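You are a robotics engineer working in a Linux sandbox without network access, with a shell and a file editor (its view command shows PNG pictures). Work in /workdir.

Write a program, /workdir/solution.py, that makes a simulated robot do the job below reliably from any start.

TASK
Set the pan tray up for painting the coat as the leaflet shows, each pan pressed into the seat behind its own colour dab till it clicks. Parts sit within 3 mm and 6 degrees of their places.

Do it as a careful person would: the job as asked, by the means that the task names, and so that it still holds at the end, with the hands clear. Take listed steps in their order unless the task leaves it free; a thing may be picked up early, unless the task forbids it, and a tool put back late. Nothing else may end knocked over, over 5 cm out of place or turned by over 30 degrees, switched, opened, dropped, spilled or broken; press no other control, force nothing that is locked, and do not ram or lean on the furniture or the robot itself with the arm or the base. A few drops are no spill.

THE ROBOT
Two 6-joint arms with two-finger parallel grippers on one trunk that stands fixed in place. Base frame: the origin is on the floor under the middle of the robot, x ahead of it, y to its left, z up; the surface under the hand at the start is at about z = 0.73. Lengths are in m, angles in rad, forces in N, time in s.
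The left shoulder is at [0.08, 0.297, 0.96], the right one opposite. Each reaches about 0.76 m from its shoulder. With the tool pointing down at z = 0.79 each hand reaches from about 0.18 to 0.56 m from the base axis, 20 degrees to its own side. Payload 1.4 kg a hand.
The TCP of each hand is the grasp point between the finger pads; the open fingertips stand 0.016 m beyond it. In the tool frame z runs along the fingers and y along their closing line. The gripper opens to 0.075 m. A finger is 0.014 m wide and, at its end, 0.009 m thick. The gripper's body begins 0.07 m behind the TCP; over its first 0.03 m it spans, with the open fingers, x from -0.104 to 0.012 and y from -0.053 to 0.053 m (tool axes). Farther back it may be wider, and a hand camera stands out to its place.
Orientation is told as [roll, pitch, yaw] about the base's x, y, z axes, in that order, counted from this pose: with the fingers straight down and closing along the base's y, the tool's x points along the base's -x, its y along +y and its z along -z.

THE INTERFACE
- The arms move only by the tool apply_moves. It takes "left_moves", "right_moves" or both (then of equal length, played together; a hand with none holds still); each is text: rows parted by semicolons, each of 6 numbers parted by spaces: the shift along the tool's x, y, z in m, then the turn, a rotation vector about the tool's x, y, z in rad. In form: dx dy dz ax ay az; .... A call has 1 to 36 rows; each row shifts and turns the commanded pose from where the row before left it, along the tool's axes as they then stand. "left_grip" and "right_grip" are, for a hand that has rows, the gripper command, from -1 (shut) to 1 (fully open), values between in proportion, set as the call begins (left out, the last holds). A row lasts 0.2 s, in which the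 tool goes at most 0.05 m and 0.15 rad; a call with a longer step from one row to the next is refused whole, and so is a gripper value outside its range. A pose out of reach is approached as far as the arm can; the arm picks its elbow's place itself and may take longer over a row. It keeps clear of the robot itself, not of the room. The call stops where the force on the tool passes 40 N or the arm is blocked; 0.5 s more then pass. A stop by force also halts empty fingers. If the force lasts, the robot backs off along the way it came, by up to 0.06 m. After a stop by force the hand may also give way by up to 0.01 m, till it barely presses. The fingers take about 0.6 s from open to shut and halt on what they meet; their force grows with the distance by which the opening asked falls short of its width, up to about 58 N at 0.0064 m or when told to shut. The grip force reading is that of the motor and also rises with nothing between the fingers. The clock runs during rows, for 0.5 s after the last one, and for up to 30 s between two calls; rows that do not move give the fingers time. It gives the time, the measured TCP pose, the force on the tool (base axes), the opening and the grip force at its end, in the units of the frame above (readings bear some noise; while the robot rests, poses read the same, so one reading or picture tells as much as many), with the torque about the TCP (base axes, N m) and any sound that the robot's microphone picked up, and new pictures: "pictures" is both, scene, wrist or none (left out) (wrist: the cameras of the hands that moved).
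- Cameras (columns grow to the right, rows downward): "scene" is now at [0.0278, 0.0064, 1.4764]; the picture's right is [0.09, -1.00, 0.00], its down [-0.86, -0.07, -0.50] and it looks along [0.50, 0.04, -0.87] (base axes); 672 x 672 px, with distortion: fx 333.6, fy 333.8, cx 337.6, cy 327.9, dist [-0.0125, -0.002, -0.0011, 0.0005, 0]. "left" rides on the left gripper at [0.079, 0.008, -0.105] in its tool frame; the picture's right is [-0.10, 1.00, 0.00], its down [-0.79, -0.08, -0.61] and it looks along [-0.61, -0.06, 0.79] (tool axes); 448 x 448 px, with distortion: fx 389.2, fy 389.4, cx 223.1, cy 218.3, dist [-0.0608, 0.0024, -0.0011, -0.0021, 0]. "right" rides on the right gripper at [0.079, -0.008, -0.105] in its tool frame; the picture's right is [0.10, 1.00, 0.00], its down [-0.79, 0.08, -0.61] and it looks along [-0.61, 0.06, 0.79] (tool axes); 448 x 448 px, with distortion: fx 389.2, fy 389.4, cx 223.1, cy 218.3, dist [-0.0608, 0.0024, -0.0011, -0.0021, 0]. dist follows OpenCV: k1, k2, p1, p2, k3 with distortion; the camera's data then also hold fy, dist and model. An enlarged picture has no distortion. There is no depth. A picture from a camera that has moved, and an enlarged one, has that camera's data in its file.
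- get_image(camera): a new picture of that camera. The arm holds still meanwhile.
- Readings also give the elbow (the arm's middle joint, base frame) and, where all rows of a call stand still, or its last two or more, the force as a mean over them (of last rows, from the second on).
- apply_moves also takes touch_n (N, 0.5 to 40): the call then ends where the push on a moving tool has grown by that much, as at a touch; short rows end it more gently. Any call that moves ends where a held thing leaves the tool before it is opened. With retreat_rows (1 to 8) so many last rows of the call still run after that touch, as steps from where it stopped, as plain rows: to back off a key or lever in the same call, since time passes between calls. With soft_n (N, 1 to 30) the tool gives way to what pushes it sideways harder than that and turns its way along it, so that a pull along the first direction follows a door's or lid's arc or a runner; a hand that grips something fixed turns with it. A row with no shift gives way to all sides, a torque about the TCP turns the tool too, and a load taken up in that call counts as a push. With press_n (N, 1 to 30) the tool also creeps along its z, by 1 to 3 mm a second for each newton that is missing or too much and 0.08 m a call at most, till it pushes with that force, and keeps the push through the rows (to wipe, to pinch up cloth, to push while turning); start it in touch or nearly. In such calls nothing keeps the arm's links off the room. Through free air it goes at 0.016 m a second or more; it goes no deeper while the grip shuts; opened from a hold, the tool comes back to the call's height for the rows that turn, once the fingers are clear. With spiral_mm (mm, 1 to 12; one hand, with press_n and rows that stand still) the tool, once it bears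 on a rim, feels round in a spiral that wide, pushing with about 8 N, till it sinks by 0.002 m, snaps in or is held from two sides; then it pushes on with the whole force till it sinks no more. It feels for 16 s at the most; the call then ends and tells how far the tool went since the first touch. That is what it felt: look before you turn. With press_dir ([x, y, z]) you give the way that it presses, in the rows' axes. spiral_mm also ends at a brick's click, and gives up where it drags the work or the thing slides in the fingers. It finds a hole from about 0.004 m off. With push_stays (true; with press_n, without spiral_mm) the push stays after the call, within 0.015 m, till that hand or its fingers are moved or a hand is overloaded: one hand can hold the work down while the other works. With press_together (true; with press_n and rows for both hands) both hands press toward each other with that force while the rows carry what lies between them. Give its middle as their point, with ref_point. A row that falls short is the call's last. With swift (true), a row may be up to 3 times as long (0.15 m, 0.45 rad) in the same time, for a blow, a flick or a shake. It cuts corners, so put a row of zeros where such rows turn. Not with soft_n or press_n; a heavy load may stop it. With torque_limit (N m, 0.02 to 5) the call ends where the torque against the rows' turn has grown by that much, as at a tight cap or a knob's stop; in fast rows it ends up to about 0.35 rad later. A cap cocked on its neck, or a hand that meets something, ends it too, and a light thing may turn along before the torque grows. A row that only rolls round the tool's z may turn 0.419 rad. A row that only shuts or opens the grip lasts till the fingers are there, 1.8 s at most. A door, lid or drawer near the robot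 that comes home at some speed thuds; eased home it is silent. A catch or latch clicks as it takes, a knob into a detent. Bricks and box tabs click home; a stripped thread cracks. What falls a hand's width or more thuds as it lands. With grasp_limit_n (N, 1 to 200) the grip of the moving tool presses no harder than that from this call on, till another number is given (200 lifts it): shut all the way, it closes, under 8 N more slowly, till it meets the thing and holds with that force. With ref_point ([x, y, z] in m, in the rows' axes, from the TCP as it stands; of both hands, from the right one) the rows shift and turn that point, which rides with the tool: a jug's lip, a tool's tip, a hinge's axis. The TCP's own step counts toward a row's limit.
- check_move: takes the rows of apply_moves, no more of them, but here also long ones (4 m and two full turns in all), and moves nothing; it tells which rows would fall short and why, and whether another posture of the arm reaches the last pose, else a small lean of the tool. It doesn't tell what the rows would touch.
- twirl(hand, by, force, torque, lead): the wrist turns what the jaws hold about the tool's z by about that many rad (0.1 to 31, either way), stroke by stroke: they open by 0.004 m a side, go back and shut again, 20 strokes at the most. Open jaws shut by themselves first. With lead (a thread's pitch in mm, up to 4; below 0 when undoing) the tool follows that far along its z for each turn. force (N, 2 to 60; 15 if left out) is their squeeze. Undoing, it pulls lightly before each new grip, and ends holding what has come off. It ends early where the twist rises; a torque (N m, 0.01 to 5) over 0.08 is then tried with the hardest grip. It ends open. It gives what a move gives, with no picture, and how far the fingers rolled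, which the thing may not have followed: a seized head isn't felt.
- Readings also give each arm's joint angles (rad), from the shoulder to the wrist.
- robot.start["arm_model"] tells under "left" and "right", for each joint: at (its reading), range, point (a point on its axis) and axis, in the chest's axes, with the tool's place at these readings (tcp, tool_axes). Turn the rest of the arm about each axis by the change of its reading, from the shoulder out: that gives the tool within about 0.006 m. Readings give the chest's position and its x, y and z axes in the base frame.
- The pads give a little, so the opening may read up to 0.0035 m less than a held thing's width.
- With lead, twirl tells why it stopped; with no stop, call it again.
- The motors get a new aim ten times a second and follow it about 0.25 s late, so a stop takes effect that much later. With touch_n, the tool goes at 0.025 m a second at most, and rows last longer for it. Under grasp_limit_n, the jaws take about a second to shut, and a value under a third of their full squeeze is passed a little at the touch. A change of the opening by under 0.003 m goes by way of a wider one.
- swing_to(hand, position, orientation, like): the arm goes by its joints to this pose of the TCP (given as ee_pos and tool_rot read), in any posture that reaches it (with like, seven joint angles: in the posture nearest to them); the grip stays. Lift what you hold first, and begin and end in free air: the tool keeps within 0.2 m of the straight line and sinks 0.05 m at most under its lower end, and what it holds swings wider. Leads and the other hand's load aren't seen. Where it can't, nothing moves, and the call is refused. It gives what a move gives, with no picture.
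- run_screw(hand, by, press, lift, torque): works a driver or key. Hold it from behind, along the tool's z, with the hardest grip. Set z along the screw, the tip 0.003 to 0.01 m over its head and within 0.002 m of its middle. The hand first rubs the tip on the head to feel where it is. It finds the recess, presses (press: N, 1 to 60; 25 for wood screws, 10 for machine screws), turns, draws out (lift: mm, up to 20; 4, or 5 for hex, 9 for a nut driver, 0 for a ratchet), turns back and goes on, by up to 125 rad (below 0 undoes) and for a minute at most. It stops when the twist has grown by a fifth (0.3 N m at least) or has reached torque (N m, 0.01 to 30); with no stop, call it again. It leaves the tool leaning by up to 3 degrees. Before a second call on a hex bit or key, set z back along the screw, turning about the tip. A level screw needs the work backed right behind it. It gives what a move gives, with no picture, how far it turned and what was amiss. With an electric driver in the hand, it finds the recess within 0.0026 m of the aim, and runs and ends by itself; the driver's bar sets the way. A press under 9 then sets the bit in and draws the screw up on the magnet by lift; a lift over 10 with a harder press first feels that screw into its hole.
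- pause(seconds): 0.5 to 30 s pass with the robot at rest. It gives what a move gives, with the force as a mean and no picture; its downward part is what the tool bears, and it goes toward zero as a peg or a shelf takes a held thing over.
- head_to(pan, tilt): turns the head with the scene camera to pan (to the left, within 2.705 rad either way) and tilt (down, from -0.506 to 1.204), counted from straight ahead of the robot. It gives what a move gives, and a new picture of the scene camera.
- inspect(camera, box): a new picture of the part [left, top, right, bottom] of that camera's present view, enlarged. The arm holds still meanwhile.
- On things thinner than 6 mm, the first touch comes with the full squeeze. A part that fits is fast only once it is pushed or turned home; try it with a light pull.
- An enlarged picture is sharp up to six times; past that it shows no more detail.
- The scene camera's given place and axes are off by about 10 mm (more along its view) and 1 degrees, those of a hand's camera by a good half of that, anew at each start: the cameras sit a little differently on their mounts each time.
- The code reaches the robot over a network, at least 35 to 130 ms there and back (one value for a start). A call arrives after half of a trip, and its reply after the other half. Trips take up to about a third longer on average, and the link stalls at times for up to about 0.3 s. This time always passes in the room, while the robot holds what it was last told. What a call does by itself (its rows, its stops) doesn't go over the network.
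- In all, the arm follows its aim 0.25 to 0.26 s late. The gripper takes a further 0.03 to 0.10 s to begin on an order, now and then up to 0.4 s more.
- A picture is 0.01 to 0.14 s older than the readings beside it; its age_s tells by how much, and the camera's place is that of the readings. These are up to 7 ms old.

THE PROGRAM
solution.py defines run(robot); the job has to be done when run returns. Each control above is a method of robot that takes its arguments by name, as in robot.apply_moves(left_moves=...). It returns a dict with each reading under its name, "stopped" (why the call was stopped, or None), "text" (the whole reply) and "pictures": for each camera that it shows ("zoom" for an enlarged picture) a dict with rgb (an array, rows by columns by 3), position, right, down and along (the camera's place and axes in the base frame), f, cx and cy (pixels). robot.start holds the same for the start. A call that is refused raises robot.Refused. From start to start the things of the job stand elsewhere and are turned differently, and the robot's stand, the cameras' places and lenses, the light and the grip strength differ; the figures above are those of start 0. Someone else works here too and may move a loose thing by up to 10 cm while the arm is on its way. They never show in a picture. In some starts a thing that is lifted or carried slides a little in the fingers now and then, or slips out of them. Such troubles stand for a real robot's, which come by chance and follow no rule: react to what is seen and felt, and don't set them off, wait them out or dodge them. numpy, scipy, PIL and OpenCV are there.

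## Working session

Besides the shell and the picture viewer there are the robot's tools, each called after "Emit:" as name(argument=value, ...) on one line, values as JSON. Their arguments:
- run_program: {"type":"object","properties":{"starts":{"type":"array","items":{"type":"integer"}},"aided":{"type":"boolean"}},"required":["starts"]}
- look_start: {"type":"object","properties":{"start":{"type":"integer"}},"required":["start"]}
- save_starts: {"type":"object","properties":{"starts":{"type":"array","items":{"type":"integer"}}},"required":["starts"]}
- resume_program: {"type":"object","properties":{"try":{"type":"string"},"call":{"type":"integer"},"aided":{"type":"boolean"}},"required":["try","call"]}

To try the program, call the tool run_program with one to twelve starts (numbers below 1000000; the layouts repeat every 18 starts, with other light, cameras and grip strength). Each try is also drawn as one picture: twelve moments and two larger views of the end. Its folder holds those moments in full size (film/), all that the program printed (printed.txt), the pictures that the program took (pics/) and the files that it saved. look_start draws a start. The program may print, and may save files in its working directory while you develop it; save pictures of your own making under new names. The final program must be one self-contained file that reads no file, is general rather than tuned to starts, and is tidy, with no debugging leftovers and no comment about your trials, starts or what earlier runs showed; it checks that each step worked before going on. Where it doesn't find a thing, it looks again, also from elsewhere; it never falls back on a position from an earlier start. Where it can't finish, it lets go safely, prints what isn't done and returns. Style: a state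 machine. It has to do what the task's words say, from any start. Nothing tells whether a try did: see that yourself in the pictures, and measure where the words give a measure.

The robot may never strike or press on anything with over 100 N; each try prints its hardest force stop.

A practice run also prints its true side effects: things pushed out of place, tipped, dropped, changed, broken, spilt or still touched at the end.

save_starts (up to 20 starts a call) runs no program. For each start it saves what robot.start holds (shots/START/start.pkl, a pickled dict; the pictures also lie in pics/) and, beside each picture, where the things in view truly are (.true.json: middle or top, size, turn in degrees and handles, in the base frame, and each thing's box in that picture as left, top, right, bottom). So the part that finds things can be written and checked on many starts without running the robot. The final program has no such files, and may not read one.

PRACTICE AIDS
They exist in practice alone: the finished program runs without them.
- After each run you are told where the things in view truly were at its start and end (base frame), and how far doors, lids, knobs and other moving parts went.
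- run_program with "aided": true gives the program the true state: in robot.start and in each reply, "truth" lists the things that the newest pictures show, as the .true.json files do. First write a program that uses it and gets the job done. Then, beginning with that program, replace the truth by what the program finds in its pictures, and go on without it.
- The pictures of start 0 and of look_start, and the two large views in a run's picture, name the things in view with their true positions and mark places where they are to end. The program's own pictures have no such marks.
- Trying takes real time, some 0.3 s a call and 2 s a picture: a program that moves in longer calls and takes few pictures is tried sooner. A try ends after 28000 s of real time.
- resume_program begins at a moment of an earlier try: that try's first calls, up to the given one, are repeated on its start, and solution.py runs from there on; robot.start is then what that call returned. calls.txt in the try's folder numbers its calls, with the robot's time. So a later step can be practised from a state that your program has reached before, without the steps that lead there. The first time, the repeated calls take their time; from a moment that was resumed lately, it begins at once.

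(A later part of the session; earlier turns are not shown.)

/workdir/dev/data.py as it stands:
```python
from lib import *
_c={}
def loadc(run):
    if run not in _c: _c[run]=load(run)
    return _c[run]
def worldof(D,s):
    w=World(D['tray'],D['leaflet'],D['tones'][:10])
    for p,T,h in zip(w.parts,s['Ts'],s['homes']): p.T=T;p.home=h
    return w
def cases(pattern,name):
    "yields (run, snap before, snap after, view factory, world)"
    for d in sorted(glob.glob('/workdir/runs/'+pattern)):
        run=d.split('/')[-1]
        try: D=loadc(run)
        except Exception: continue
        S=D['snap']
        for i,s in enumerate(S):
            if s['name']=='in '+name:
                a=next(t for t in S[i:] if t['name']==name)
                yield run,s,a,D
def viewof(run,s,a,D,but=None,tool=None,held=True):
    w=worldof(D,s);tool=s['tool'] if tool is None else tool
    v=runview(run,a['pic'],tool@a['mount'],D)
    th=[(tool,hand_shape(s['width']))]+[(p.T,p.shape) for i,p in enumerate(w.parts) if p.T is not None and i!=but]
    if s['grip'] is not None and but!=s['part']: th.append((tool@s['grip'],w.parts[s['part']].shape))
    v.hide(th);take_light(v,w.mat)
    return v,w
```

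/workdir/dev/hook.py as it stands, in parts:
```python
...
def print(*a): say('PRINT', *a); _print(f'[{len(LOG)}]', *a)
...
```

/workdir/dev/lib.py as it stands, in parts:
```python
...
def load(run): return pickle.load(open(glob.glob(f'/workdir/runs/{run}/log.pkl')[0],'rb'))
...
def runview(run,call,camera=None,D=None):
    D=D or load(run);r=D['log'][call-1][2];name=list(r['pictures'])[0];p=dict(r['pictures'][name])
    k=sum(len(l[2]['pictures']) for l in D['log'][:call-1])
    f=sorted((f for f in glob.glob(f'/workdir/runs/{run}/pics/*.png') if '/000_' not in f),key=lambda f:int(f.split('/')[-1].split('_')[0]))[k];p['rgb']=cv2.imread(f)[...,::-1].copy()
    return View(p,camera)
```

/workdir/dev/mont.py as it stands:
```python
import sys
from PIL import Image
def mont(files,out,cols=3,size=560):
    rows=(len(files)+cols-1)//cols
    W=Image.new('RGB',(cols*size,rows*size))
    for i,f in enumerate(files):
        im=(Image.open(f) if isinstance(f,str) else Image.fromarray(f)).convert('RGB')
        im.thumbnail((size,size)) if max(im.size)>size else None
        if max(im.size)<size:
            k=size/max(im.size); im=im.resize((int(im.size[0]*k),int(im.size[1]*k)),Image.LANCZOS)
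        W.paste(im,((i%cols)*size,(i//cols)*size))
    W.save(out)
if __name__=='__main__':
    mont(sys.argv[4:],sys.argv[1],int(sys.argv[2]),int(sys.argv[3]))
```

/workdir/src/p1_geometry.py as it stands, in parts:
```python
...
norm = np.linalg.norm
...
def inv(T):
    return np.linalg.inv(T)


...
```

View /tmp/m.jpg

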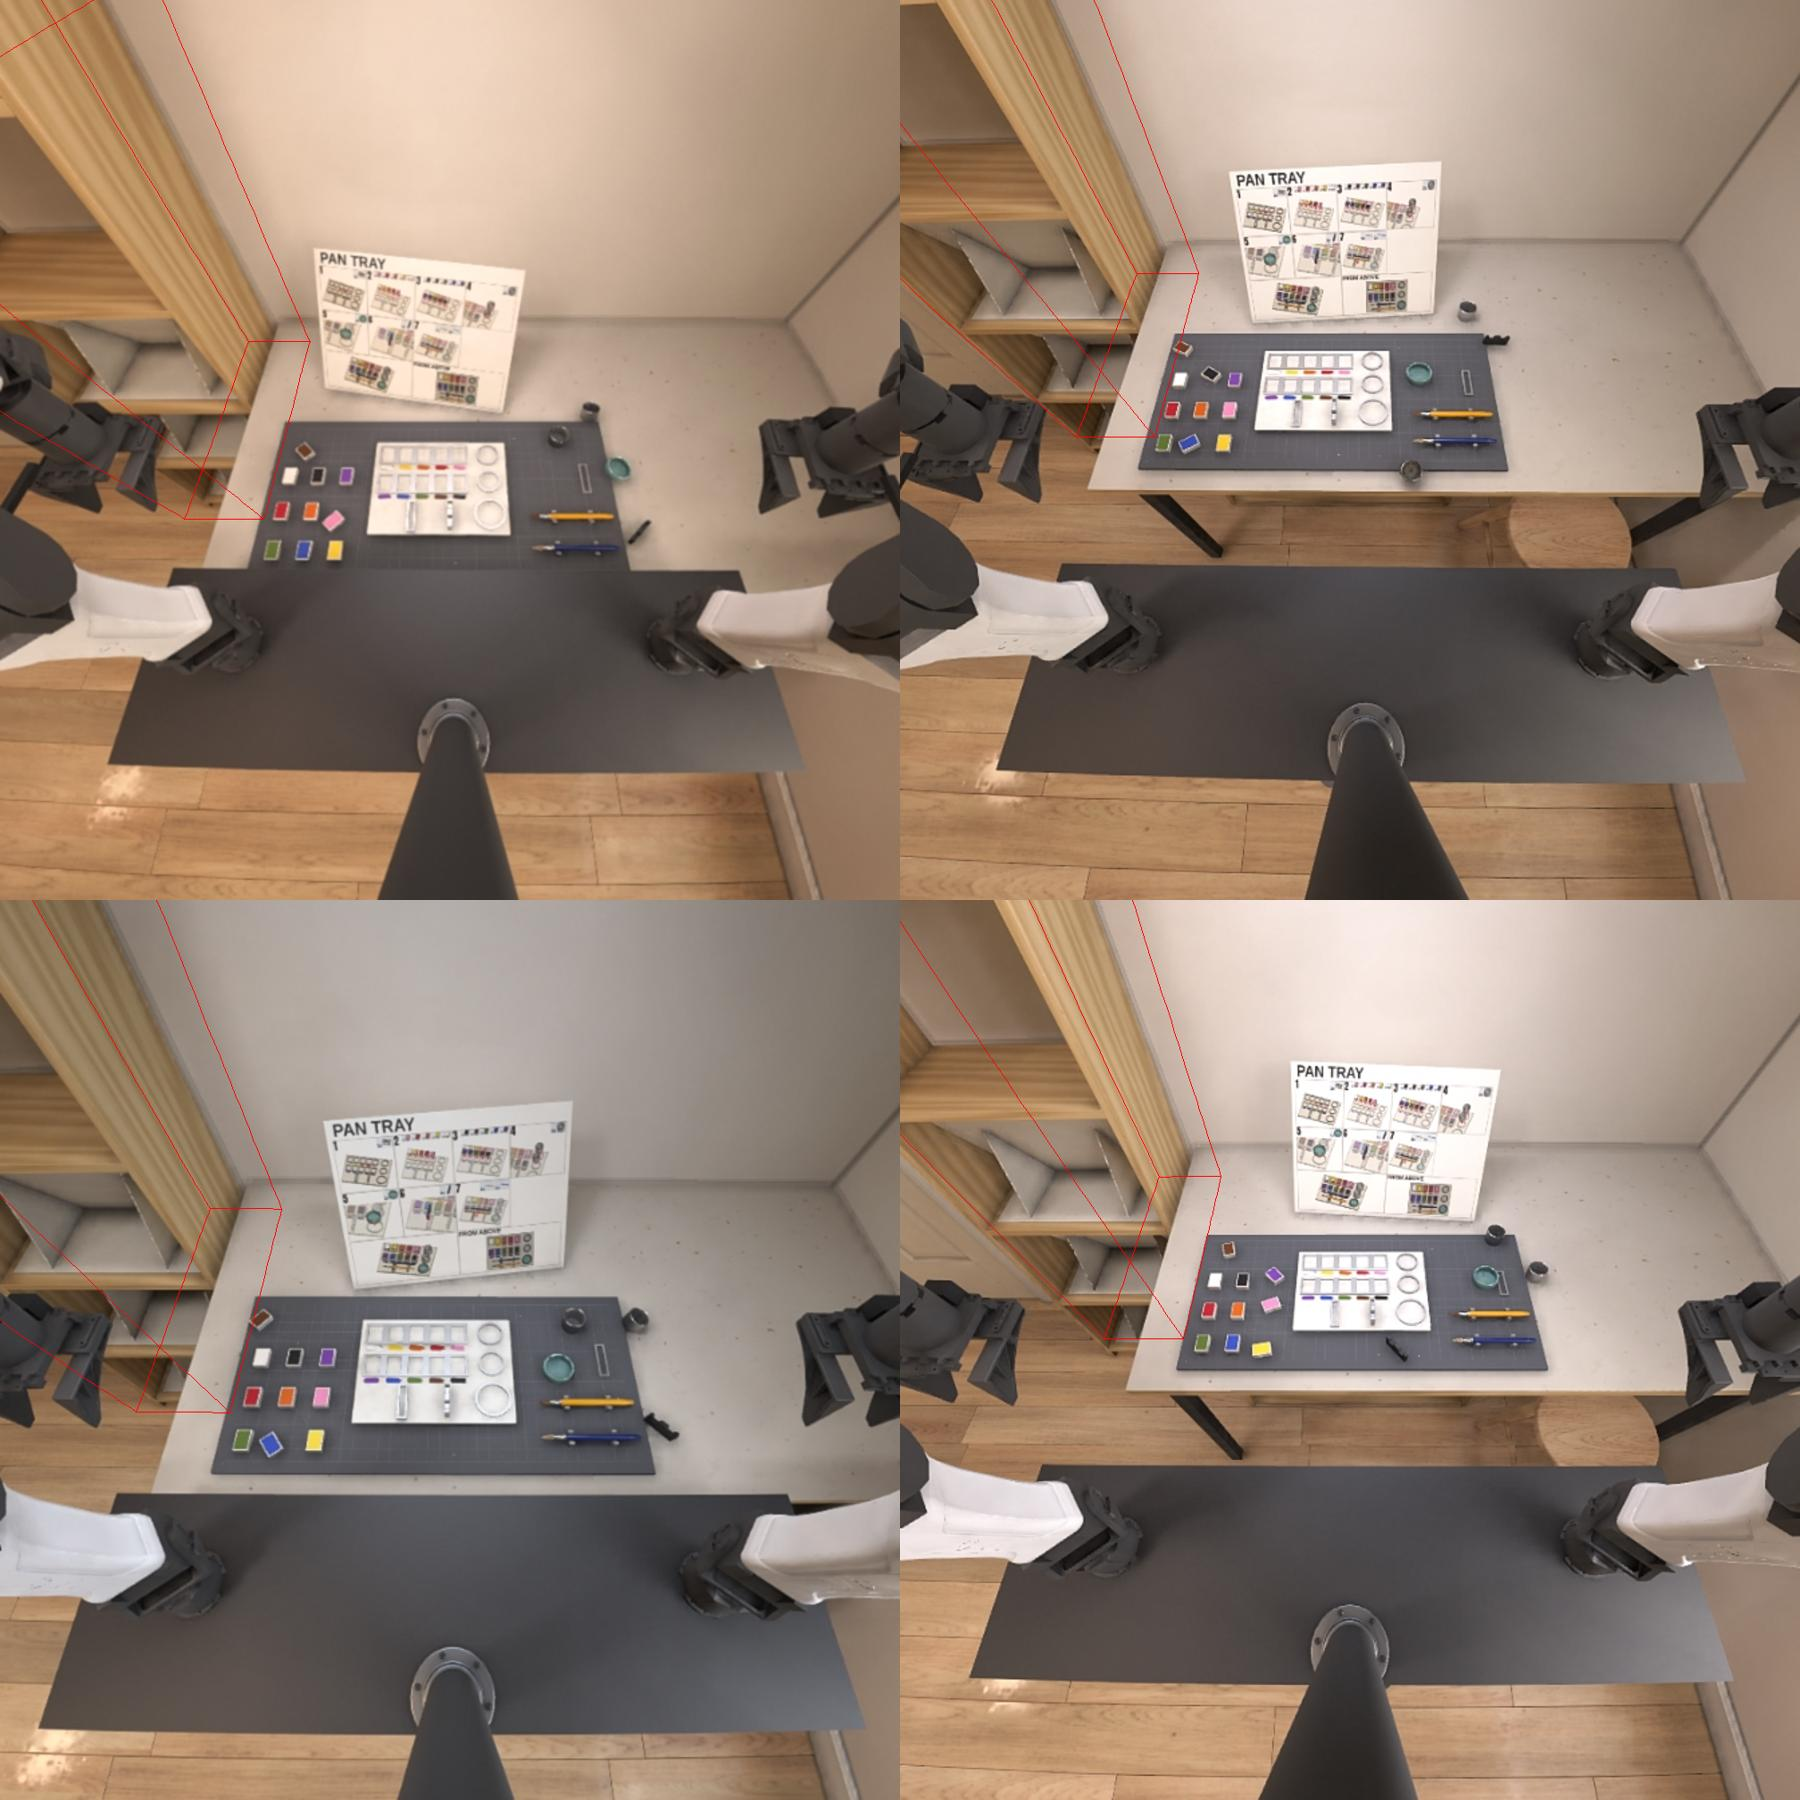

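```bash
cd /workdir/dev; cat > t35.py <<'E'
from data import *
A=[];b=[]
for s,uv in ((12,(243,398)),(5,(240,330)),(7,(212,380)),(4,(275,328))):
    run=f'019_start{s}';D=loadc(run);v=runview(run,3,None,D);C=inv(D['tray'])@D['mend']@v.told
    d=C[:3,:3]@np.r_[(np.array(uv)*672/900-v.centre)/v.focal,1];n=np.array([-d[1],d[0]])/norm(d[:2])
    A.append(n);b.append(n@C[:2,3]);print(C[:3,3],d/norm(d[:2]))
x=np.linalg.lstsq(A,b,rcond=None)[0];print(x,np.array(A)@x-b)
E
OMP_NUM_THREADS=1 python3 t35.py
```

```text
[-320.16  -32.59  731.98] [ 0.74  0.67 -1.  ]
[-530.91  -72.81  738.35] [ 0.81  0.58 -0.86]
[-371.73  -27.41  735.14] [ 0.77  0.63 -1.  ]
[-529.22   13.51  719.24] [ 0.86  0.5  -0.88]
[199.36 442.02] [ 3.48 -8.03  0.32  4.27]
```

```bash
cd /workdir; for s in 1 3 4 7 9 10; do echo "=== $s"; sed -n '/== blue brush/,/audit/p' runs/019_start$s/trace.txt | grep -v "  choose" | cut -c1-170 | head -62 | grep -E "==|check|PRINT|sink|feel" | head -40; done
```

```text
=== 1
[609 t877.8] == blue brush at [ 425. -202.  751.] tilt 1: right c4.6 w10/24 lean 9,22 slack 45,17 
[619 t892.8]   feel 0.78 w 8.4 grip-plan [-0.2 -0.1  0.6  0.1 -0.1  0.3]
[621 t897.6]   feel 0.89 w 8.4 grip-plan [-0.1  0.1  0.5  0.  -0.3  0.2]
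[625 t901.9]   feel 0.94 w 8.4 grip-plan [-0.1  0.1  0.5  0.  -0.4  0.1]
[637 t914.6]   sink 12 miss [ 1.3  0.2 -1.7] lead [ -4.4  -4.1 -14.6] Fz 3.0
[638 t914.6]   feel 0.88 w 8.4 grip-plan [ 0.   0.1  0.6 -0.  -0.4 -0. ]
[643 t920.8]   check 0.89 off [ 0.2  0.6 -0.  -0.  -0.   0.4] home True
[643 t920.8] == yellow brush at [ 486. -202.  751.] tilt 1: right c3.5 w10/24 lean 9,14 slack 43,6 
[652 t934.7]   feel 0.99 w 8.4 grip-plan [ 1.3  0.1 -2.2  0.  -0.4  0.1]
[654 t938.9]   feel 0.94 w 8.4 grip-plan [ 1.3  0.1 -2.2  0.  -0.4  0.1]
[657 t942.3]   feel 0.94 w 8.4 grip-plan [ 1.4  0.  -2.2  0.  -0.4  0.1]
[669 t954.1]   sink 12 miss [ 0.6  0.5 -0.1] lead [ -3.4   0.7 -15.9] Fz 5.1
[670 t954.1]   feel 0.86 w 8.4 grip-plan [ 1.5  0.  -2.2  0.  -0.3  0.1]
[675 t961.1] PRINT yellow brush: it does not sit in its seat
[675 t961.1]   check 0.95 off [-0.4  1.9 -0.   0.   0.  -0.2] home False
[676 t969.6] == yellow brush at [470.  76. 770.] tilt 10: left c3.8 w10/24 lean 0,10 slack 28,45 
[693 t989.1]   feel 0.88 w 8.4 grip-plan [-0.7 -0.1 -1.1 -0.  -0.2  0.2]
[695 t990.9]   feel 0.89 w 8.4 grip-plan [-0.8 -0.1 -1.1 -0.  -0.2  0.1]
[698 t993.4]   feel 0.87 w 8.4 grip-plan [-0.8 -0.1 -1.  -0.  -0.2  0.1]
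[704 t999.6]   sink 6 miss [ 0.7 -0.3 -0.8] lead [ -8.7   3.9 -15.5] Fz 2.2
[705 t999.6]   feel 0.81 w 8.4 grip-plan [-0.8 -0.2 -1.1 -0.  -0.3  0.2]
[709 t1003.9]   check 0.86 off [ 0.1 -1.5  0.  -0.  -0.  -0.4] home True
[714 t1020.7] PRINT yellow brush: it does not sit in its seat
[714 t1020.7]   check 0.83 off [ 0.1 -2.7  0.  -0.  -0.  -0.2] home False
[714 t1020.7] == yellow brush at [470.  71. 770.] tilt 0: left c4.1 w10/24 lean 10,10 slack 37,38 
[724 t1033.0]   feel 0.89 w 8.3 grip-plan [ 0.2 -0.1  0.5 -0.   0.2 -0. ]
[726 t1034.5]   feel 0.93 w 8.3 grip-plan [ 0.2 -0.1  0.5 -0.   0.1 -0. ]
=== 3
[559 t860.4] == blue brush at [ 421. -183.  751.] tilt 2: right c7.2 w10/24 lean 18,28 slack 45,39 
[561 t865.5] == blue brush at [ 423. -179.  751.] tilt 2: right c7.2 w10/24 lean 18,28 slack 43,39 
[570 t878.9]   feel 0.77 w 8.3 grip-plan [ 0.4 -0.6  0.5  0.1  0.1  0.3]
[572 t884.3]   feel 0.82 w 8.3 grip-plan [ 0.4 -0.4  0.5 -0.  -0.1 -0. ]
[575 t888.8]   feel 0.91 w 8.3 grip-plan [ 2.9 -0.1 -0.3 -0.1 -2.9 -0.2]
[578 t891.4]   feel 0.91 w 8.3 grip-plan [ 2.9 -0.1 -0.3 -0.1 -2.9 -0.3]
[590 t904.4]   sink 12 miss [ 1.3  1.  -1.4] lead [ -4.6  -3.3 -15.7] Fz 4.1
[591 t904.4]   feel 0.91 w 8.3 grip-plan [ 2.9 -0.1 -0.3 -0.1 -2.9 -0.4]
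[595 t909.0]   check 0.89 off [ 0.6  1.7 -0.   0.   0.  -0.3] home True
[595 t909.0] == yellow brush at [ 481. -182.  751.] tilt 2: right c5.3 w10/24 lean 8,22 slack 44,27 
[597 t914.8] == yellow brush at [ 483. -178.  751.] tilt 2: right c5.3 w10/24 lean 8,22 slack 43,27 
[607 t928.0]   feel 0.90 w 8.3 grip-plan [ 0.5 -0.1  0.5 -0.  -0.  -0.2]
[609 t933.2]   feel 0.88 w 8.3 grip-plan [ 0.5 -0.3  0.5 -0.  -0.1 -0.2]
[613 t938.2]   feel 0.82 w 8.3 grip-plan [ 0.4 -0.2  0.5 -0.1 -0.3 -0.4]
[625 t951.2]   sink 12 miss [1.3 0.7 0.7] lead [ -1.6  -2.9 -15.8] Fz 3.9
[626 t951.2]   feel 0.88 w 8.3 grip-plan [ 0.3 -0.1  3.3 -0.1 -0.5 -0.4]
[630 t958.0]   check 0.90 off [-0.3  1.2 -0.   0.   0.  -0.1] home True
[635 t977.0]   check 0.87 off [ 0.7  0.5  0.9 -0.6 -1.4 -0.1] home True
[638 t992.4] PRINT blue brush: it does not sit in its seat
[638 t992.4]   check 0.84 off [ 0.4  2.3  0.   0.   0.  -0.3] home False
[639 t1000.9] == blue brush at [491.  96. 770.] tilt 0: left c3.5 w10/24 lean 0,10 slack 26,44 
[653 t1022.6]   feel 0.81 w 8.4 grip-plan [-0.4 -0.2  0.1  0.   0.  -0.4]
[655 t1025.2]   feel 0.86 w 8.4 grip-plan [-0.4 -0.1  0.2  0.   0.1 -0.3]
[658 t1029.7]   feel 0.79 w 8.4 grip-plan [-0.4 -0.2  0.2  0.   0.1 -0.6]
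[668 t1041.3]   sink 10 miss [ 0.5 -0.6 -1.5] lead [ -2.8  -0.2 -14.6] Fz 6.3
[669 t1041.3]   feel 0.83 w 8.4 grip-plan [-0.4 -0.2  0.2  0.   0.1 -0.5]
=== 4
[640 t1004.3] == blue brush at [ 432. -268.  751.] tilt 1: right c3.7 w10/24 lean 9,14 slack 35,22 
[649 t1019.4]   feel 0.70 w 8.1 grip-plan [-0.4 -0.2 -0.1  0.1  0.1  0.5]
[651 t1024.4]   feel 0.90 w 8.1 grip-plan [ 1.7  0.1 -0.   0.1 -3.1  0.5]
[653 t1027.5]   feel 0.90 w 8.1 grip-plan [ 1.7  0.1 -0.   0.1 -3.1  0.4]
[666 t1042.5]   sink 13 miss [ 2.4  0.7 -1. ] lead [ -7.2  -4.5 -16.5] Fz 5.6
[667 t1042.5]   feel 0.87 w 8.1 grip-plan [ 1.6  0.1 -0.   0.  -3.2  0.4]
[672 t1049.5] PRINT blue brush: it does not sit in its seat
[672 t1049.5]   check 0.73 off [-0.   3.3  0.   0.  -0.  -0.3] home False
[673 t1058.9] == blue brush at [507.  10. 770.] tilt 10: left c3.5 w10/24 lean 14,14 slack 32,30 
[682 t1074.9]   feel 0.82 w 8.2 grip-plan [-0.  -0.1 -0.4 -0.1  0.2 -0.4]
[684 t1077.3]   feel 0.81 w 8.2 grip-plan [-0.   0.  -0.4 -0.1  0.2 -0.4]
[687 t1080.9]   feel 0.82 w 8.2 grip-plan [-0.1 -0.  -0.4 -0.   0.2 -0.3]
[697 t1091.5]   sink 10 miss [ 0.3 -0.9 -1.3] lead [ -2.    4.7 -15.3] Fz 4.0
[698 t1091.5]   feel 0.84 w 8.2 grip-plan [-0.1 -0.  -0.3 -0.   0.2 -0.2]
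[702 t1095.8]   check 0.81 off [ 0.6 -1.2 -0.   0.  -0.  -0.5] home True
[703 t1103.5] == yellow brush at [ 492. -269.  751.] tilt 1: right c3.3 w10/24 lean 9,14 slack 35,43 
[713 t1118.1]   feel 0.96 w 8.4 grip-plan [ 4.3  0.1 -3.6  0.  -0.7  0.2]
[715 t1122.5]   feel 0.91 w 8.4 grip-plan [ 3.4  0.1 -1.3  0.  -2.3  0.3]
[719 t1127.8]   feel 0.89 w 8.4 grip-plan [ 3.4  0.1 -1.3  0.  -2.3  0.3]
[732 t1142.6]   sink 13 miss [ 1.   1.6 -0.4] lead [ -8.   -5.4 -16.5] Fz 5.8
[733 t1142.6]   feel 0.90 w 8.4 grip-plan [ 3.4  0.2 -1.3  0.  -2.3  0.3]
[738 t1149.6] PRINT yellow brush: it does not sit in its seat
[738 t1149.6]   check 0.89 off [-0.3  5.2  0.   0.  -0.  -0.3] home False
[739 t1158.9] == yellow brush at [479.  12. 770.] tilt 10: left c4.2 w10/24 lean 10,10 slack 28,24 
[750 t1176.7]   feel 0.84 w 8.3 grip-plan [-0.7  0.  -0.7  0.   0.2 -0.1]
[752 t1179.1]   feel 0.85 w 8.3 grip-plan [-0.7 -0.1  1.   0.  -3.  -0.3]
[755 t1182.4]   feel 0.86 w 8.3 grip-plan [-0.6 -0.1  1.   0.  -3.  -0.4]
[764 t1191.9]   sink 9 miss [ 0.6 -1.   0.9] lead [ -2.8   4.5 -15.4] Fz 3.3
[765 t1191.9]   feel 0.84 w 8.3 grip-plan [-0.5 -0.1  1.   0.  -3.1 -0.4]
=== 7
[535 t733.8] == blue brush at [ 264. -221.  751.] tilt 0: right c2.5 w10/24 lean 0,0 slack 29,29 
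[545 t751.0]   feel 0.83 w 8.4 grip-plan [-0.   0.1  0.4  0.   0.  -0.1]
[547 t755.4]   feel 0.94 w 8.4 grip-plan [-0.   0.3  0.4 -0.  -0.  -0.2]
[550 t759.0]   feel 0.93 w 8.4 grip-plan [-0.   0.3  0.5 -0.  -0.1 -0.2]
[563 t773.5]   sink 13 miss [ 0.3  1.  -1.1] lead [ -1.5  -3.7 -15.7] Fz 5.3
[564 t773.5]   feel 0.91 w 8.4 grip-plan [ 0.   0.4  0.5 -0.  -0.1 -0.4]
[569 t779.7]   check 0.91 off [-0.6  1.5 -0.   0.  -0.   0. ] home True
[569 t779.7] == yellow brush at [ 324. -221.  751.] tilt 1: right c2.3 w10/24 lean 1,0 slack 43,33 
[582 t796.6]   feel 0.91 w 8.4 grip-plan [ 0.1  0.3 -0.2  0.  -0.1 -0.2]
[584 t801.0]   feel 0.95 w 8.4 grip-plan [ 0.1  0.2 -0.2  0.  -0.1 -0.2]
[586 t802.7]   feel 0.94 w 8.4 grip-plan [ 0.1  0.2 -0.2  0.  -0.2 -0.2]
[599 t816.0]   sink 13 miss [-0.2  0.6 -0.6] lead [  0.9   0.3 -15.1] Fz 6.9
[600 t816.0]   feel 0.92 w 8.4 grip-plan [ 0.1  0.3 -0.1  0.  -0.2 -0.3]
[605 t821.4]   check 0.96 off [-0.2  1.2  0.   0.  -0.   0. ] home True
=== 9
[501 t744.6] == blue brush at [ 321. -147.  751.] tilt 1: right c3.5 w10/24 lean 9,14 slack 46,9 
[511 t757.9]   feel 0.86 w 8.4 grip-plan [ 0.5  0.1 -0.3  0.  -0.1  0.1]
[513 t762.3]   feel 0.96 w 8.4 grip-plan [ 0.5  0.3 -0.3  0.  -0.1  0.2]
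[516 t765.7]   feel 0.96 w 8.4 grip-plan [ 0.5  0.2 -0.3  0.  -0.2  0.2]
[529 t778.9]   sink 13 miss [ 1.5  0.1 -0.7] lead [ -2.   -0.6 -15.3] Fz 4.3
[530 t778.9]   feel 0.91 w 8.4 grip-plan [ 0.6  0.2 -0.3  0.1 -0.1  0.3]
[534 t784.0]   check 0.92 off [ 0.6  0.9 -0.   0.  -0.  -0.1] home True
[534 t784.0] == yellow brush at [ 382. -147.  751.] tilt 1: right c3.3 w10/24 lean 9,14 slack 56,25 
[544 t798.3]   feel 0.92 w 8.4 grip-plan [ 0.7  0.4  0.7 -0.   0.1 -0.1]
[546 t803.0]   feel 0.95 w 8.4 grip-plan [ 0.6  0.3  0.7  0.  -0.   0.1]
[549 t806.5]   feel 0.97 w 8.4 grip-plan [ 0.5  0.3  0.7  0.  -0.2  0.2]
[561 t819.4]   sink 12 miss [-0.5  1.1 -0.8] lead [ -0.4  -0.5 -15.4] Fz 3.9
[562 t819.4]   feel 0.97 w 8.4 grip-plan [ 0.5  0.3  0.7  0.1 -0.2  0.3]
[566 t824.6]   check 0.98 off [-0.4  1.3 -0.   0.  -0.  -0.2] home True
=== 10
[768 t1160.0] == blue brush at [ 365. -268.  751.] tilt 1: right c2.6 w10/24 lean 1,10 slack 42,36 
[779 t1176.9]   feel 0.74 w 8.4 grip-plan [-0.1 -0.1 -0.2 -0.  -0.1  0.3]
[781 t1182.4]   feel 0.91 w 8.4 grip-plan [-0.1  0.1 -0.2 -0.  -0.2  0.1]
[784 t1186.1]   feel 0.85 w 8.4 grip-plan [-0.2  0.1 -0.2 -0.  -0.3  0.1]
[796 t1199.5]   sink 12 miss [ 0.7  0.  -1.1] lead [ -2.7  -0.1 -15.3] Fz 4.6
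[797 t1199.5]   feel 0.89 w 8.4 grip-plan [-0.2 -0.  -0.2 -0.  -0.3  0.2]
[802 t1205.6]   check 0.83 off [ 0.4  1.5 -0.   0.  -0.   0.4] home True
[802 t1205.6] == yellow brush at [ 425. -269.  751.] tilt 1: right c2.6 w10/24 lean 1,10 slack 40,40 
[812 t1221.2]   feel 0.88 w 8.5 grip-plan [ 0.2  0.4  0.7  0.   0.1 -0.4]
[814 t1225.6]   feel 0.90 w 8.5 grip-plan [ 0.2  0.3  0.7  0.   0.1 -0.1]
[817 t1228.5]   feel 0.92 w 8.5 grip-plan [ 0.2  0.3  0.7  0.   0.1 -0.1]
[829 t1241.9]   sink 12 miss [ 0.5 -0.1 -0.2] lead [ -1.8   1.5 -15.2] Fz 6.5
[830 t1241.9]   feel 0.92 w 8.5 grip-plan [0.2 0.3 0.7 0.  0.1 0.1]
[835 t1247.9]   check 0.94 off [-0.5  1.6 -0.   0.  -0.  -0.1] home True
```

```bash
cd /workdir; ls runs/019_start4 | grep -v ^ov_; cat runs/019_start4/printed.txt | tail -20; cat dev/ends.py; ls runs/019_start4/film | head -30
```

```text
calls.txt
film
film.png
log.pkl
pics
printed.txt
solution.py
trace.txt
[44] pan 2 of the back row: it sits badly in the fingers
[672] blue brush: it does not sit in its seat
[738] yellow brush: it does not sit in its seat
real 1687 cpu 298 calls 956 catches 10 pops 3
# ends.py RUN : montage of the tray in the last scene zoom of each start
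import sys,glob,os
from data import *
from mont import mont
ims=[]
for d in sorted(glob.glob(f'/workdir/runs/{sys.argv[1]}_start*'),key=lambda d:int(d.split('start')[-1])):
    run=d.split('/')[-1]
    if len(sys.argv)>2 and run.split('start')[-1] not in sys.argv[2:]: continue
    D=loadc(run)
    k=[i for i,(n,a,r) in enumerate(D['log']) if n=='inspect'][-2]
    v=runview(run,k+1,None,D);v.camera=D['mend']@v.told;p=dict(rgb=v.rgb)
    g=np.array([(x,y,14) for x in np.arange(115,-115,-.5) for y in np.arange(150,-150,-.5)])
    px=v.project(apply(D['tray'],g)).reshape(460,600,2).astype(np.float32)
    im=np.uint8(255*(cv2.remap(p['rgb'],px[...,0],px[...,1],cv2.INTER_CUBIC)/255.)**0.7).copy()
    cv2.putText(im,run,(5,20),0,0.6,(255,0,0),2);ims.append(im)
while len(ims)%3: ims.append(0*ims[0])
cv2.imwrite('/tmp/ends.jpg',np.vstack([np.hstack(ims[i:i+3]) for i in range(0,len(ims),3)])[...,::-1])
00_0s.png
01_68s.png
02_114s.png
03_173s.png
04_242s.png
05_338s.png
06_532s.png
07_729s.png
08_948s.png
09_1116s.png
10_1303s.png
11_1456s.png
```

```bash
cd /workdir/dev; cat > t36.py <<'E'
from data import *
for d in sorted(glob.glob('/workdir/runs/01[0-9]_start*')):
    run=d.split('/')[-1]
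    try: D=load(run)
    except Exception: continue
    n=sum('truth' in l[2] for l in D['log']);print(run,n,end='; ')
D=load('019_start4')
print([l[2].keys() for l in D['log'] if l[0]=='get_image'][0])
E
OMP_NUM_THREADS=1 python3 t36.py; python3 mont.py /tmp/m.jpg 3 600 ../runs/019_start4/ov_0{713_feel,715_feel,719_feel,733_feel,738_check,752_feel}.jpg
```

```text
013_start0 0; 014_start0 0; 014_start12 0; 014_start2 0; 014_start6 0; 015_start0 0; 015_start16 0; 015_start6 0; 015_start8 0; 016_start7 0; 017_start0 0; 018_start7 0; 019_start1 0; 019_start10 0; 019_start12 0; 019_start3 0; 019_start4 0; 019_start5 0; 019_start7 0; 019_start9 0; dict_keys(['stopped', 'text', 'taken', 'pictures'])
```

View /tmp/m.jpg

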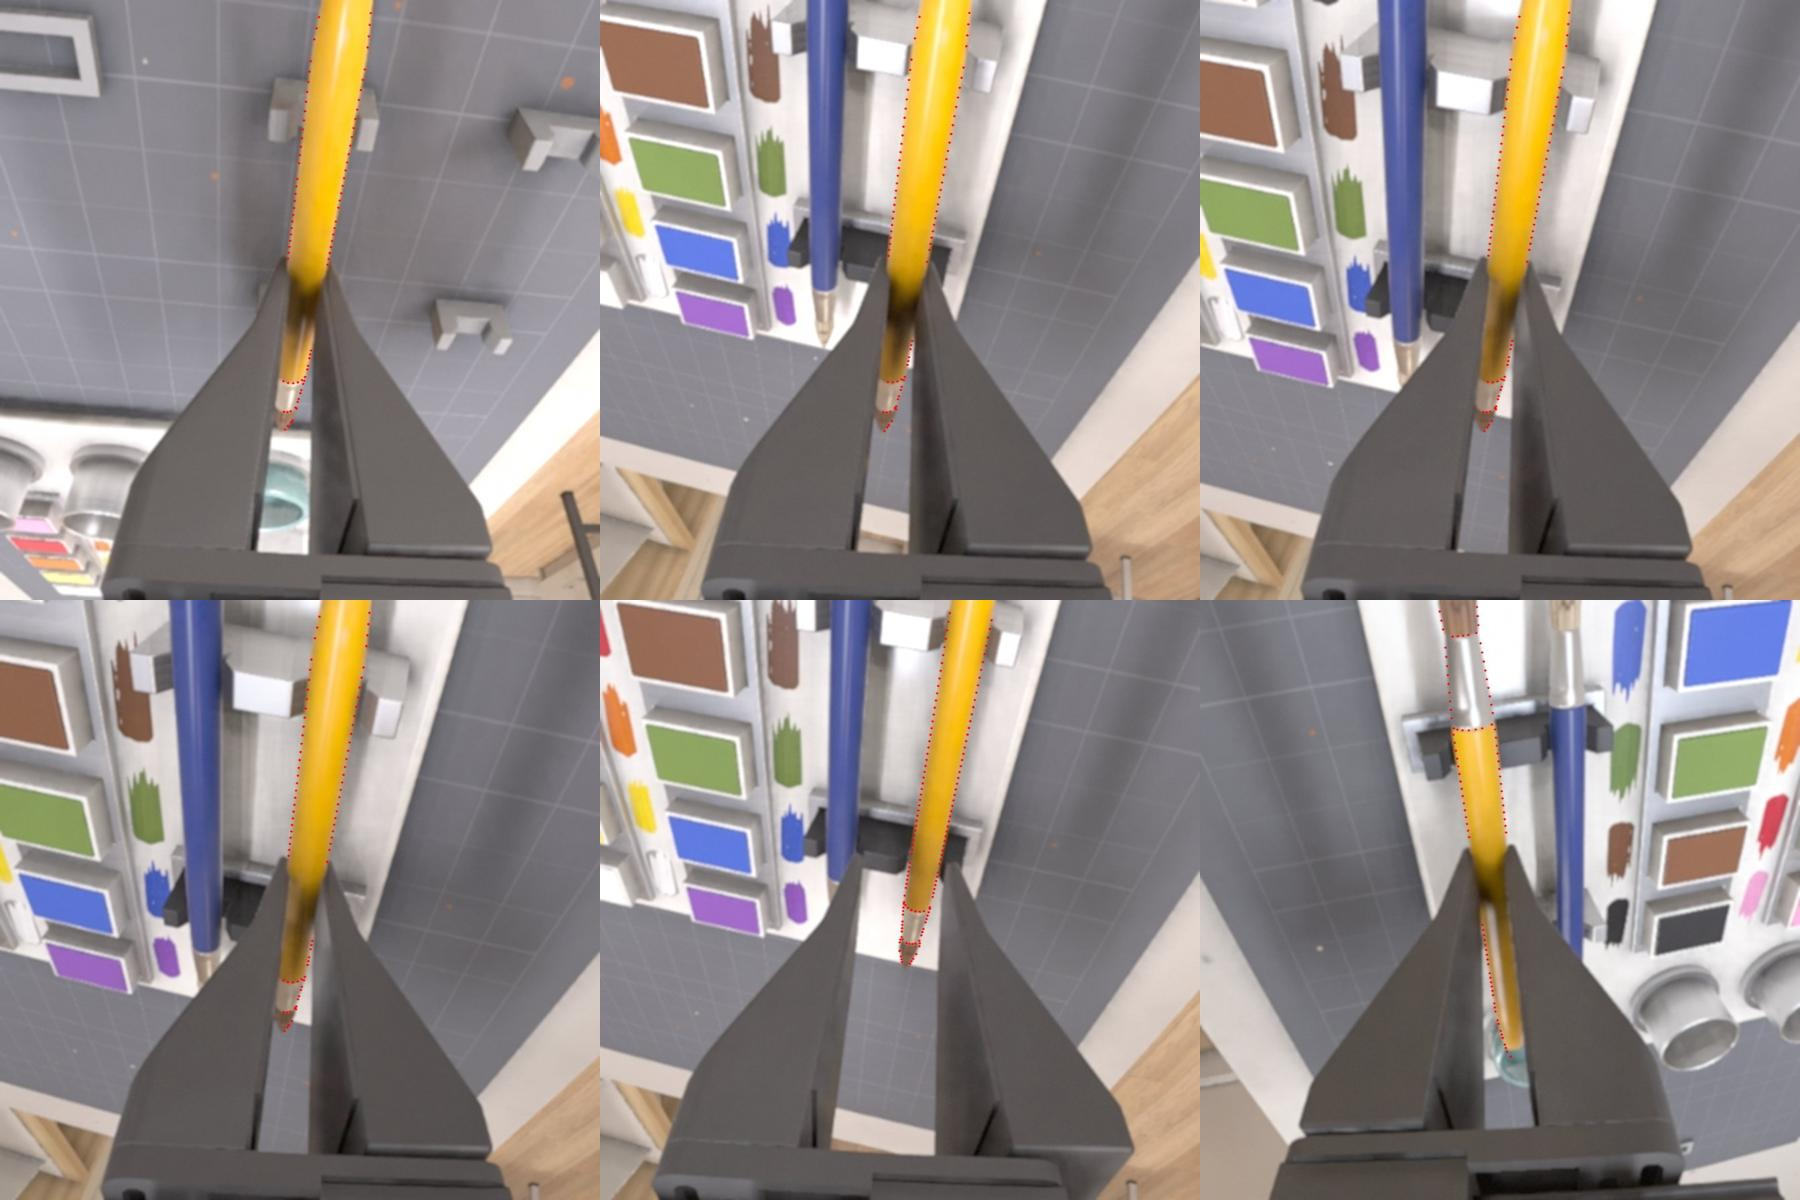

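```bash
cd /workdir/dev; python3 mont.py /tmp/m.jpg 4 480 ../runs/019_start5/ov_0{431,436,441,446,460,467,470,484}_spot.jpg; awk -F'[][ ]' '$2>=496 && $2<=760' ../runs/019_start5/trace.txt | grep -E "==|PRINT|spot|survey" | cut -c1-170 | head -70
```

```text
[496 t803.9] survey tray [565.71  56.33] missing [] doubted []
[496 t803.9] == front dipper at [ 356. -104.  749.] tilt 12: right c8.8 w38/52 lean 19,30 slack 36,45 
[498 t815.4]   spot 0.53 d [-32.   -1.1   0.4   0.   -0.   -0. ] err [-22.7 -25.1  18.    4.8  -5.5  -0.5]
[501 t818.8]   spot 0.51 d [ 3.4 15.8 -3.9  0.  -0.  -0. ] err [-19.2  -9.3  14.1   4.8  -5.5  -0.5]
[504 t823.0] PRINT front dipper: the right hand does not get to its aim
[509 t831.0] survey tray [565.71  56.33] missing [] doubted []
[509 t831.0] == front dipper at [ 358. -112.  748.] tilt 11: right c9.1 w38/52 lean 21,30 slack 46,45 
[511 t842.6]   spot 0.33 d [0. 0. 0. 0. 0. 0.] err [-18.3  -9.8  14.2   4.8  -5.5  -0.5]
[514 t848.5] survey tray [565.71  56.33] missing [] doubted []
[514 t848.5] == front dipper at [435. -26. 757.] tilt 90: right c23.8 w38/52 lean 30,60 slack 62,11 via [416.  58. 753.]
[516 t870.5]   spot 0.29 d [0. 0. 0. 0. 0. 0.] err [ -4.  -32.1   3.7   4.   -5.5  -0.5]
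[519 t877.2] survey tray [565.71  56.33] missing [] doubted []
[519 t877.2] == front dipper at [435.   1. 757.] tilt 90: right c23.8 w38/52 lean 30,60 slack 61,11 via [416.  58. 753.]
[521 t901.3]   spot 0.30 d [0. 0. 0. 0. 0. 0.] err [ -3.1 -31.5   4.9   4.   -5.5  -0.5]
[524 t908.3] survey tray [565.71  56.33] missing [] doubted []
[524 t908.3] == front dipper at [495. -93. 757.] tilt 90: left c23.0 w38/52 lean 40,50 slack 28,33 via [414. -62. 753.]
[526 t934.9]   spot 0.24 d [0. 0. 0. 0. 0. 0.] err [  7.9 -20.8   0.6  -0.9  -1.5  -0.9]
[529 t943.0] survey tray [565.71  56.33] missing [] doubted []
[529 t943.0] == front dipper at [436.  81. 757.] tilt 90: right c23.8 w38/52 lean 30,60 slack 55,11 via [416.  58. 753.]
[531 t969.0]   spot 0.35 d [0. 0. 0. 0. 0. 0.] err [  0.4 -29.2   9.2   4.2  -5.5  -0.5]
[534 t976.6] survey tray [565.71  56.33] missing [] doubted []
[534 t976.6] == mixing dish at [ 600. -139.  746.] tilt 1: right c12.9 w52/66 lean 29,30 slack 56,59 
[536 t997.8]   spot 0.67 d [0. 0. 0. 0. 0. 0.] err [  4.8 -27.1  15.9   4.   -5.5  -0.5]
[539 t1004.9] survey tray [565.71  56.33] missing [] doubted []
[539 t1004.9] == mixing dish at [ 600. -139.  746.] tilt 1: right c12.9 w52/66 lean 29,30 slack 56,67 
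[541 t1016.9]   spot 0.66 d [-12.4 -10.2 -15.7  -1.7   0.9   0. ] err [ -4.8 -32.3   1.2   2.4  -4.5  -0.5]
[545 t1021.6]   spot 0.64 d [ 1.6 -0.4 -0.2 -0.2  0.2  0. ] err [ -2.6 -32.2   1.2   2.2  -4.3  -0.5]
[575 t1060.3] == brush rest at [ 576. -233.  756.] tilt 6: right c6.6 w8/22 lean 15,10 slack 27,46 via [415.  -2. 750.]
[577 t1068.6]   spot 0.67 d [-0.6  4.1 -1.6  0.   0.  -0. ] err [ -0.9 -26.3   1.8   2.5  -4.3  -0.4]
[577 t1068.6] == brush rest at [ 576. -233.  763.] tilt 16: right c7.8 w8/22 lean 15,30 slack 27,62 via [416.  58. 750.]
[579 t1072.7]   spot 0.73 d [ 2.   1.   2.6  0.  -0.   0. ] err [  1.2 -25.3   4.4   2.5  -4.3  -0.4]
[581 t1075.5] PRINT brush rest: the right hand does not get to its aim
[587 t1085.3] survey tray [565.71  56.33] missing [] doubted []
[587 t1085.3] == brush rest at [ 566. -230.  766.] tilt 23: right c11.9 w8/22 lean 27,50 slack 66,53 via [416. 118. 750.]
[589 t1097.8]   spot 0.87 d [-1.4  3.5  5.4 -0.   0.  -0. ] err [ -1.7 -25.6   8.1   2.3  -4.1  -0.4]
[589 t1097.8] == brush rest at [ 566. -230.  770.] tilt 37: right c13.7 w8/22 lean 13,50 slack 27,53 via [416. 118. 750.]
[591 t1102.3]   spot 0.90 d [-12.1   2.2   1.2   0.    0.    0. ] err [-11.  -23.1   5.6   2.5  -4.3  -0.4]
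[593 t1104.9] PRINT brush rest: the right hand does not get to its aim
[597 t1111.5] survey tray [565.71  56.33] missing [] doubted []
[597 t1111.5] == brush rest at [ 574. -227.  772.] tilt 48: right c21.6 w8/22 lean 12,60 slack 14,47 via [418. 218. 750.]
[599 t1124.5]   spot 0.62 d [ 1.9 -1.2  0.6  0.  -0.   0. ] err [ -9.  -24.3   6.2   2.5  -4.3  -0.4]
[601 t1127.1] PRINT brush rest: the right hand does not get to its aim
[605 t1133.7] survey tray [565.71  56.33] missing [] doubted []
[605 t1133.7] == brush rest at [ 574. -226.  772.] tilt 49: right c25.2 w8/22 lean 12,60 slack 13,47 via [418. 218. 750.]
[607 t1145.8]   spot 0.69 d [-0.1 -0.7 -0.2  0.  -0.   0. ] err [ -9.1 -25.    5.9   2.5  -4.3  -0.4]
[609 t1148.6] PRINT brush rest: the right hand does not get to its aim
[613 t1155.0] survey tray [565.71  56.33] missing [] doubted []
[613 t1155.0] == brush rest at [ 574. -227.  772.] tilt 48: right c27.9 w8/22 lean 12,60 slack 14,47 via [418. 218. 750.]
[615 t1167.0]   spot 0.69 d [-2.7 -0.6 -2.3  0.  -0.   0. ] err [-11.7 -25.6   3.7   2.5  -4.3  -0.4]
[618 t1171.0] PRINT brush rest: the right hand does not get to its aim
[622 t1177.6] survey tray [565.71  56.33] missing [] doubted []
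[622 t1177.6] == brush rest at [ 575. -227.  772.] tilt 47: right c29.5 w8/22 lean 13,60 slack 17,47 via [418. 218. 750.]
[624 t1190.1]   spot 0.66 d [ 5.6 -0.9  2.3  0.   0.   0. ] err [ -6.1 -26.5   5.9   2.5  -4.3  -0.4]
[625 t1192.1] PRINT brush rest: the right hand does not get to its aim
[629 t1198.7] survey tray [565.71  56.33] missing [] doubted []
[629 t1198.7] == brush rest at [ 574. -226.  772.] tilt 48: right c34.1 w8/22 lean 12,60 slack 13,47 via [418. 218. 750.]
[631 t1212.0]   spot 0.67 d [-4.1  0.  -1.5  0.  -0.   0. ] err [-10.2 -26.5   4.5   2.5  -4.3  -0.4]
[633 t1214.9] PRINT brush rest: the right hand does not get to its aim
[637 t1221.3] survey tray [565.71  56.33] missing [] doubted []
[637 t1221.3] == brush rest at [ 574. -227.  772.] tilt 48: right c36.6 w8/22 lean 13,60 slack 14,47 via [418. 218. 750.]
[639 t1234.7]   spot 0.66 d [-5.7  0.4 -1.1  0.  -0.   0. ] err [-16.  -26.1   3.4   2.5  -4.3  -0.4]
[641 t1237.7] PRINT brush rest: the right hand does not get to its aim
[645 t1244.3] survey tray [565.71  56.33] missing [] doubted []
[645 t1244.3] == blue brush at [ 438. -194.  751.] tilt 1: left c8.1 w10/24 lean 29,20 slack 3,36 
[647 t1259.1]   spot 0.88 d [-0.7  1.5 -2.1 -0.2  0.7 -0.3] err [  8.7 -18.   -1.2  -1.4  -0.8  -1.3]
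[650 t1263.4]   spot 0.75 d [-0.5 -0.1 -0.7 -0.   0.1 -0. ] err [  8.5 -18.   -1.8  -1.4  -0.7  -1.3]
[679 t1301.2] PRINT blue brush: it does not sit in its seat
[679 t1301.2] == blue brush at [517.  80. 770.] tilt 180: left c2.6 w10/24 lean 10,10 slack 38,38 
[681 t1306.2]   spot 0.67 d [ 0.5 -1.4 -0.3 -0.3  0.   0.1] err [  9.  -22.2   0.1  -1.4  -1.7  -0.8]
[684 t1309.9]   spot 0.61 d [-0.1 -0.9  0.1 -0.1  0.  -0.1] err [  8.9 -22.8   0.3  -1.5  -1.6  -0.9]
```

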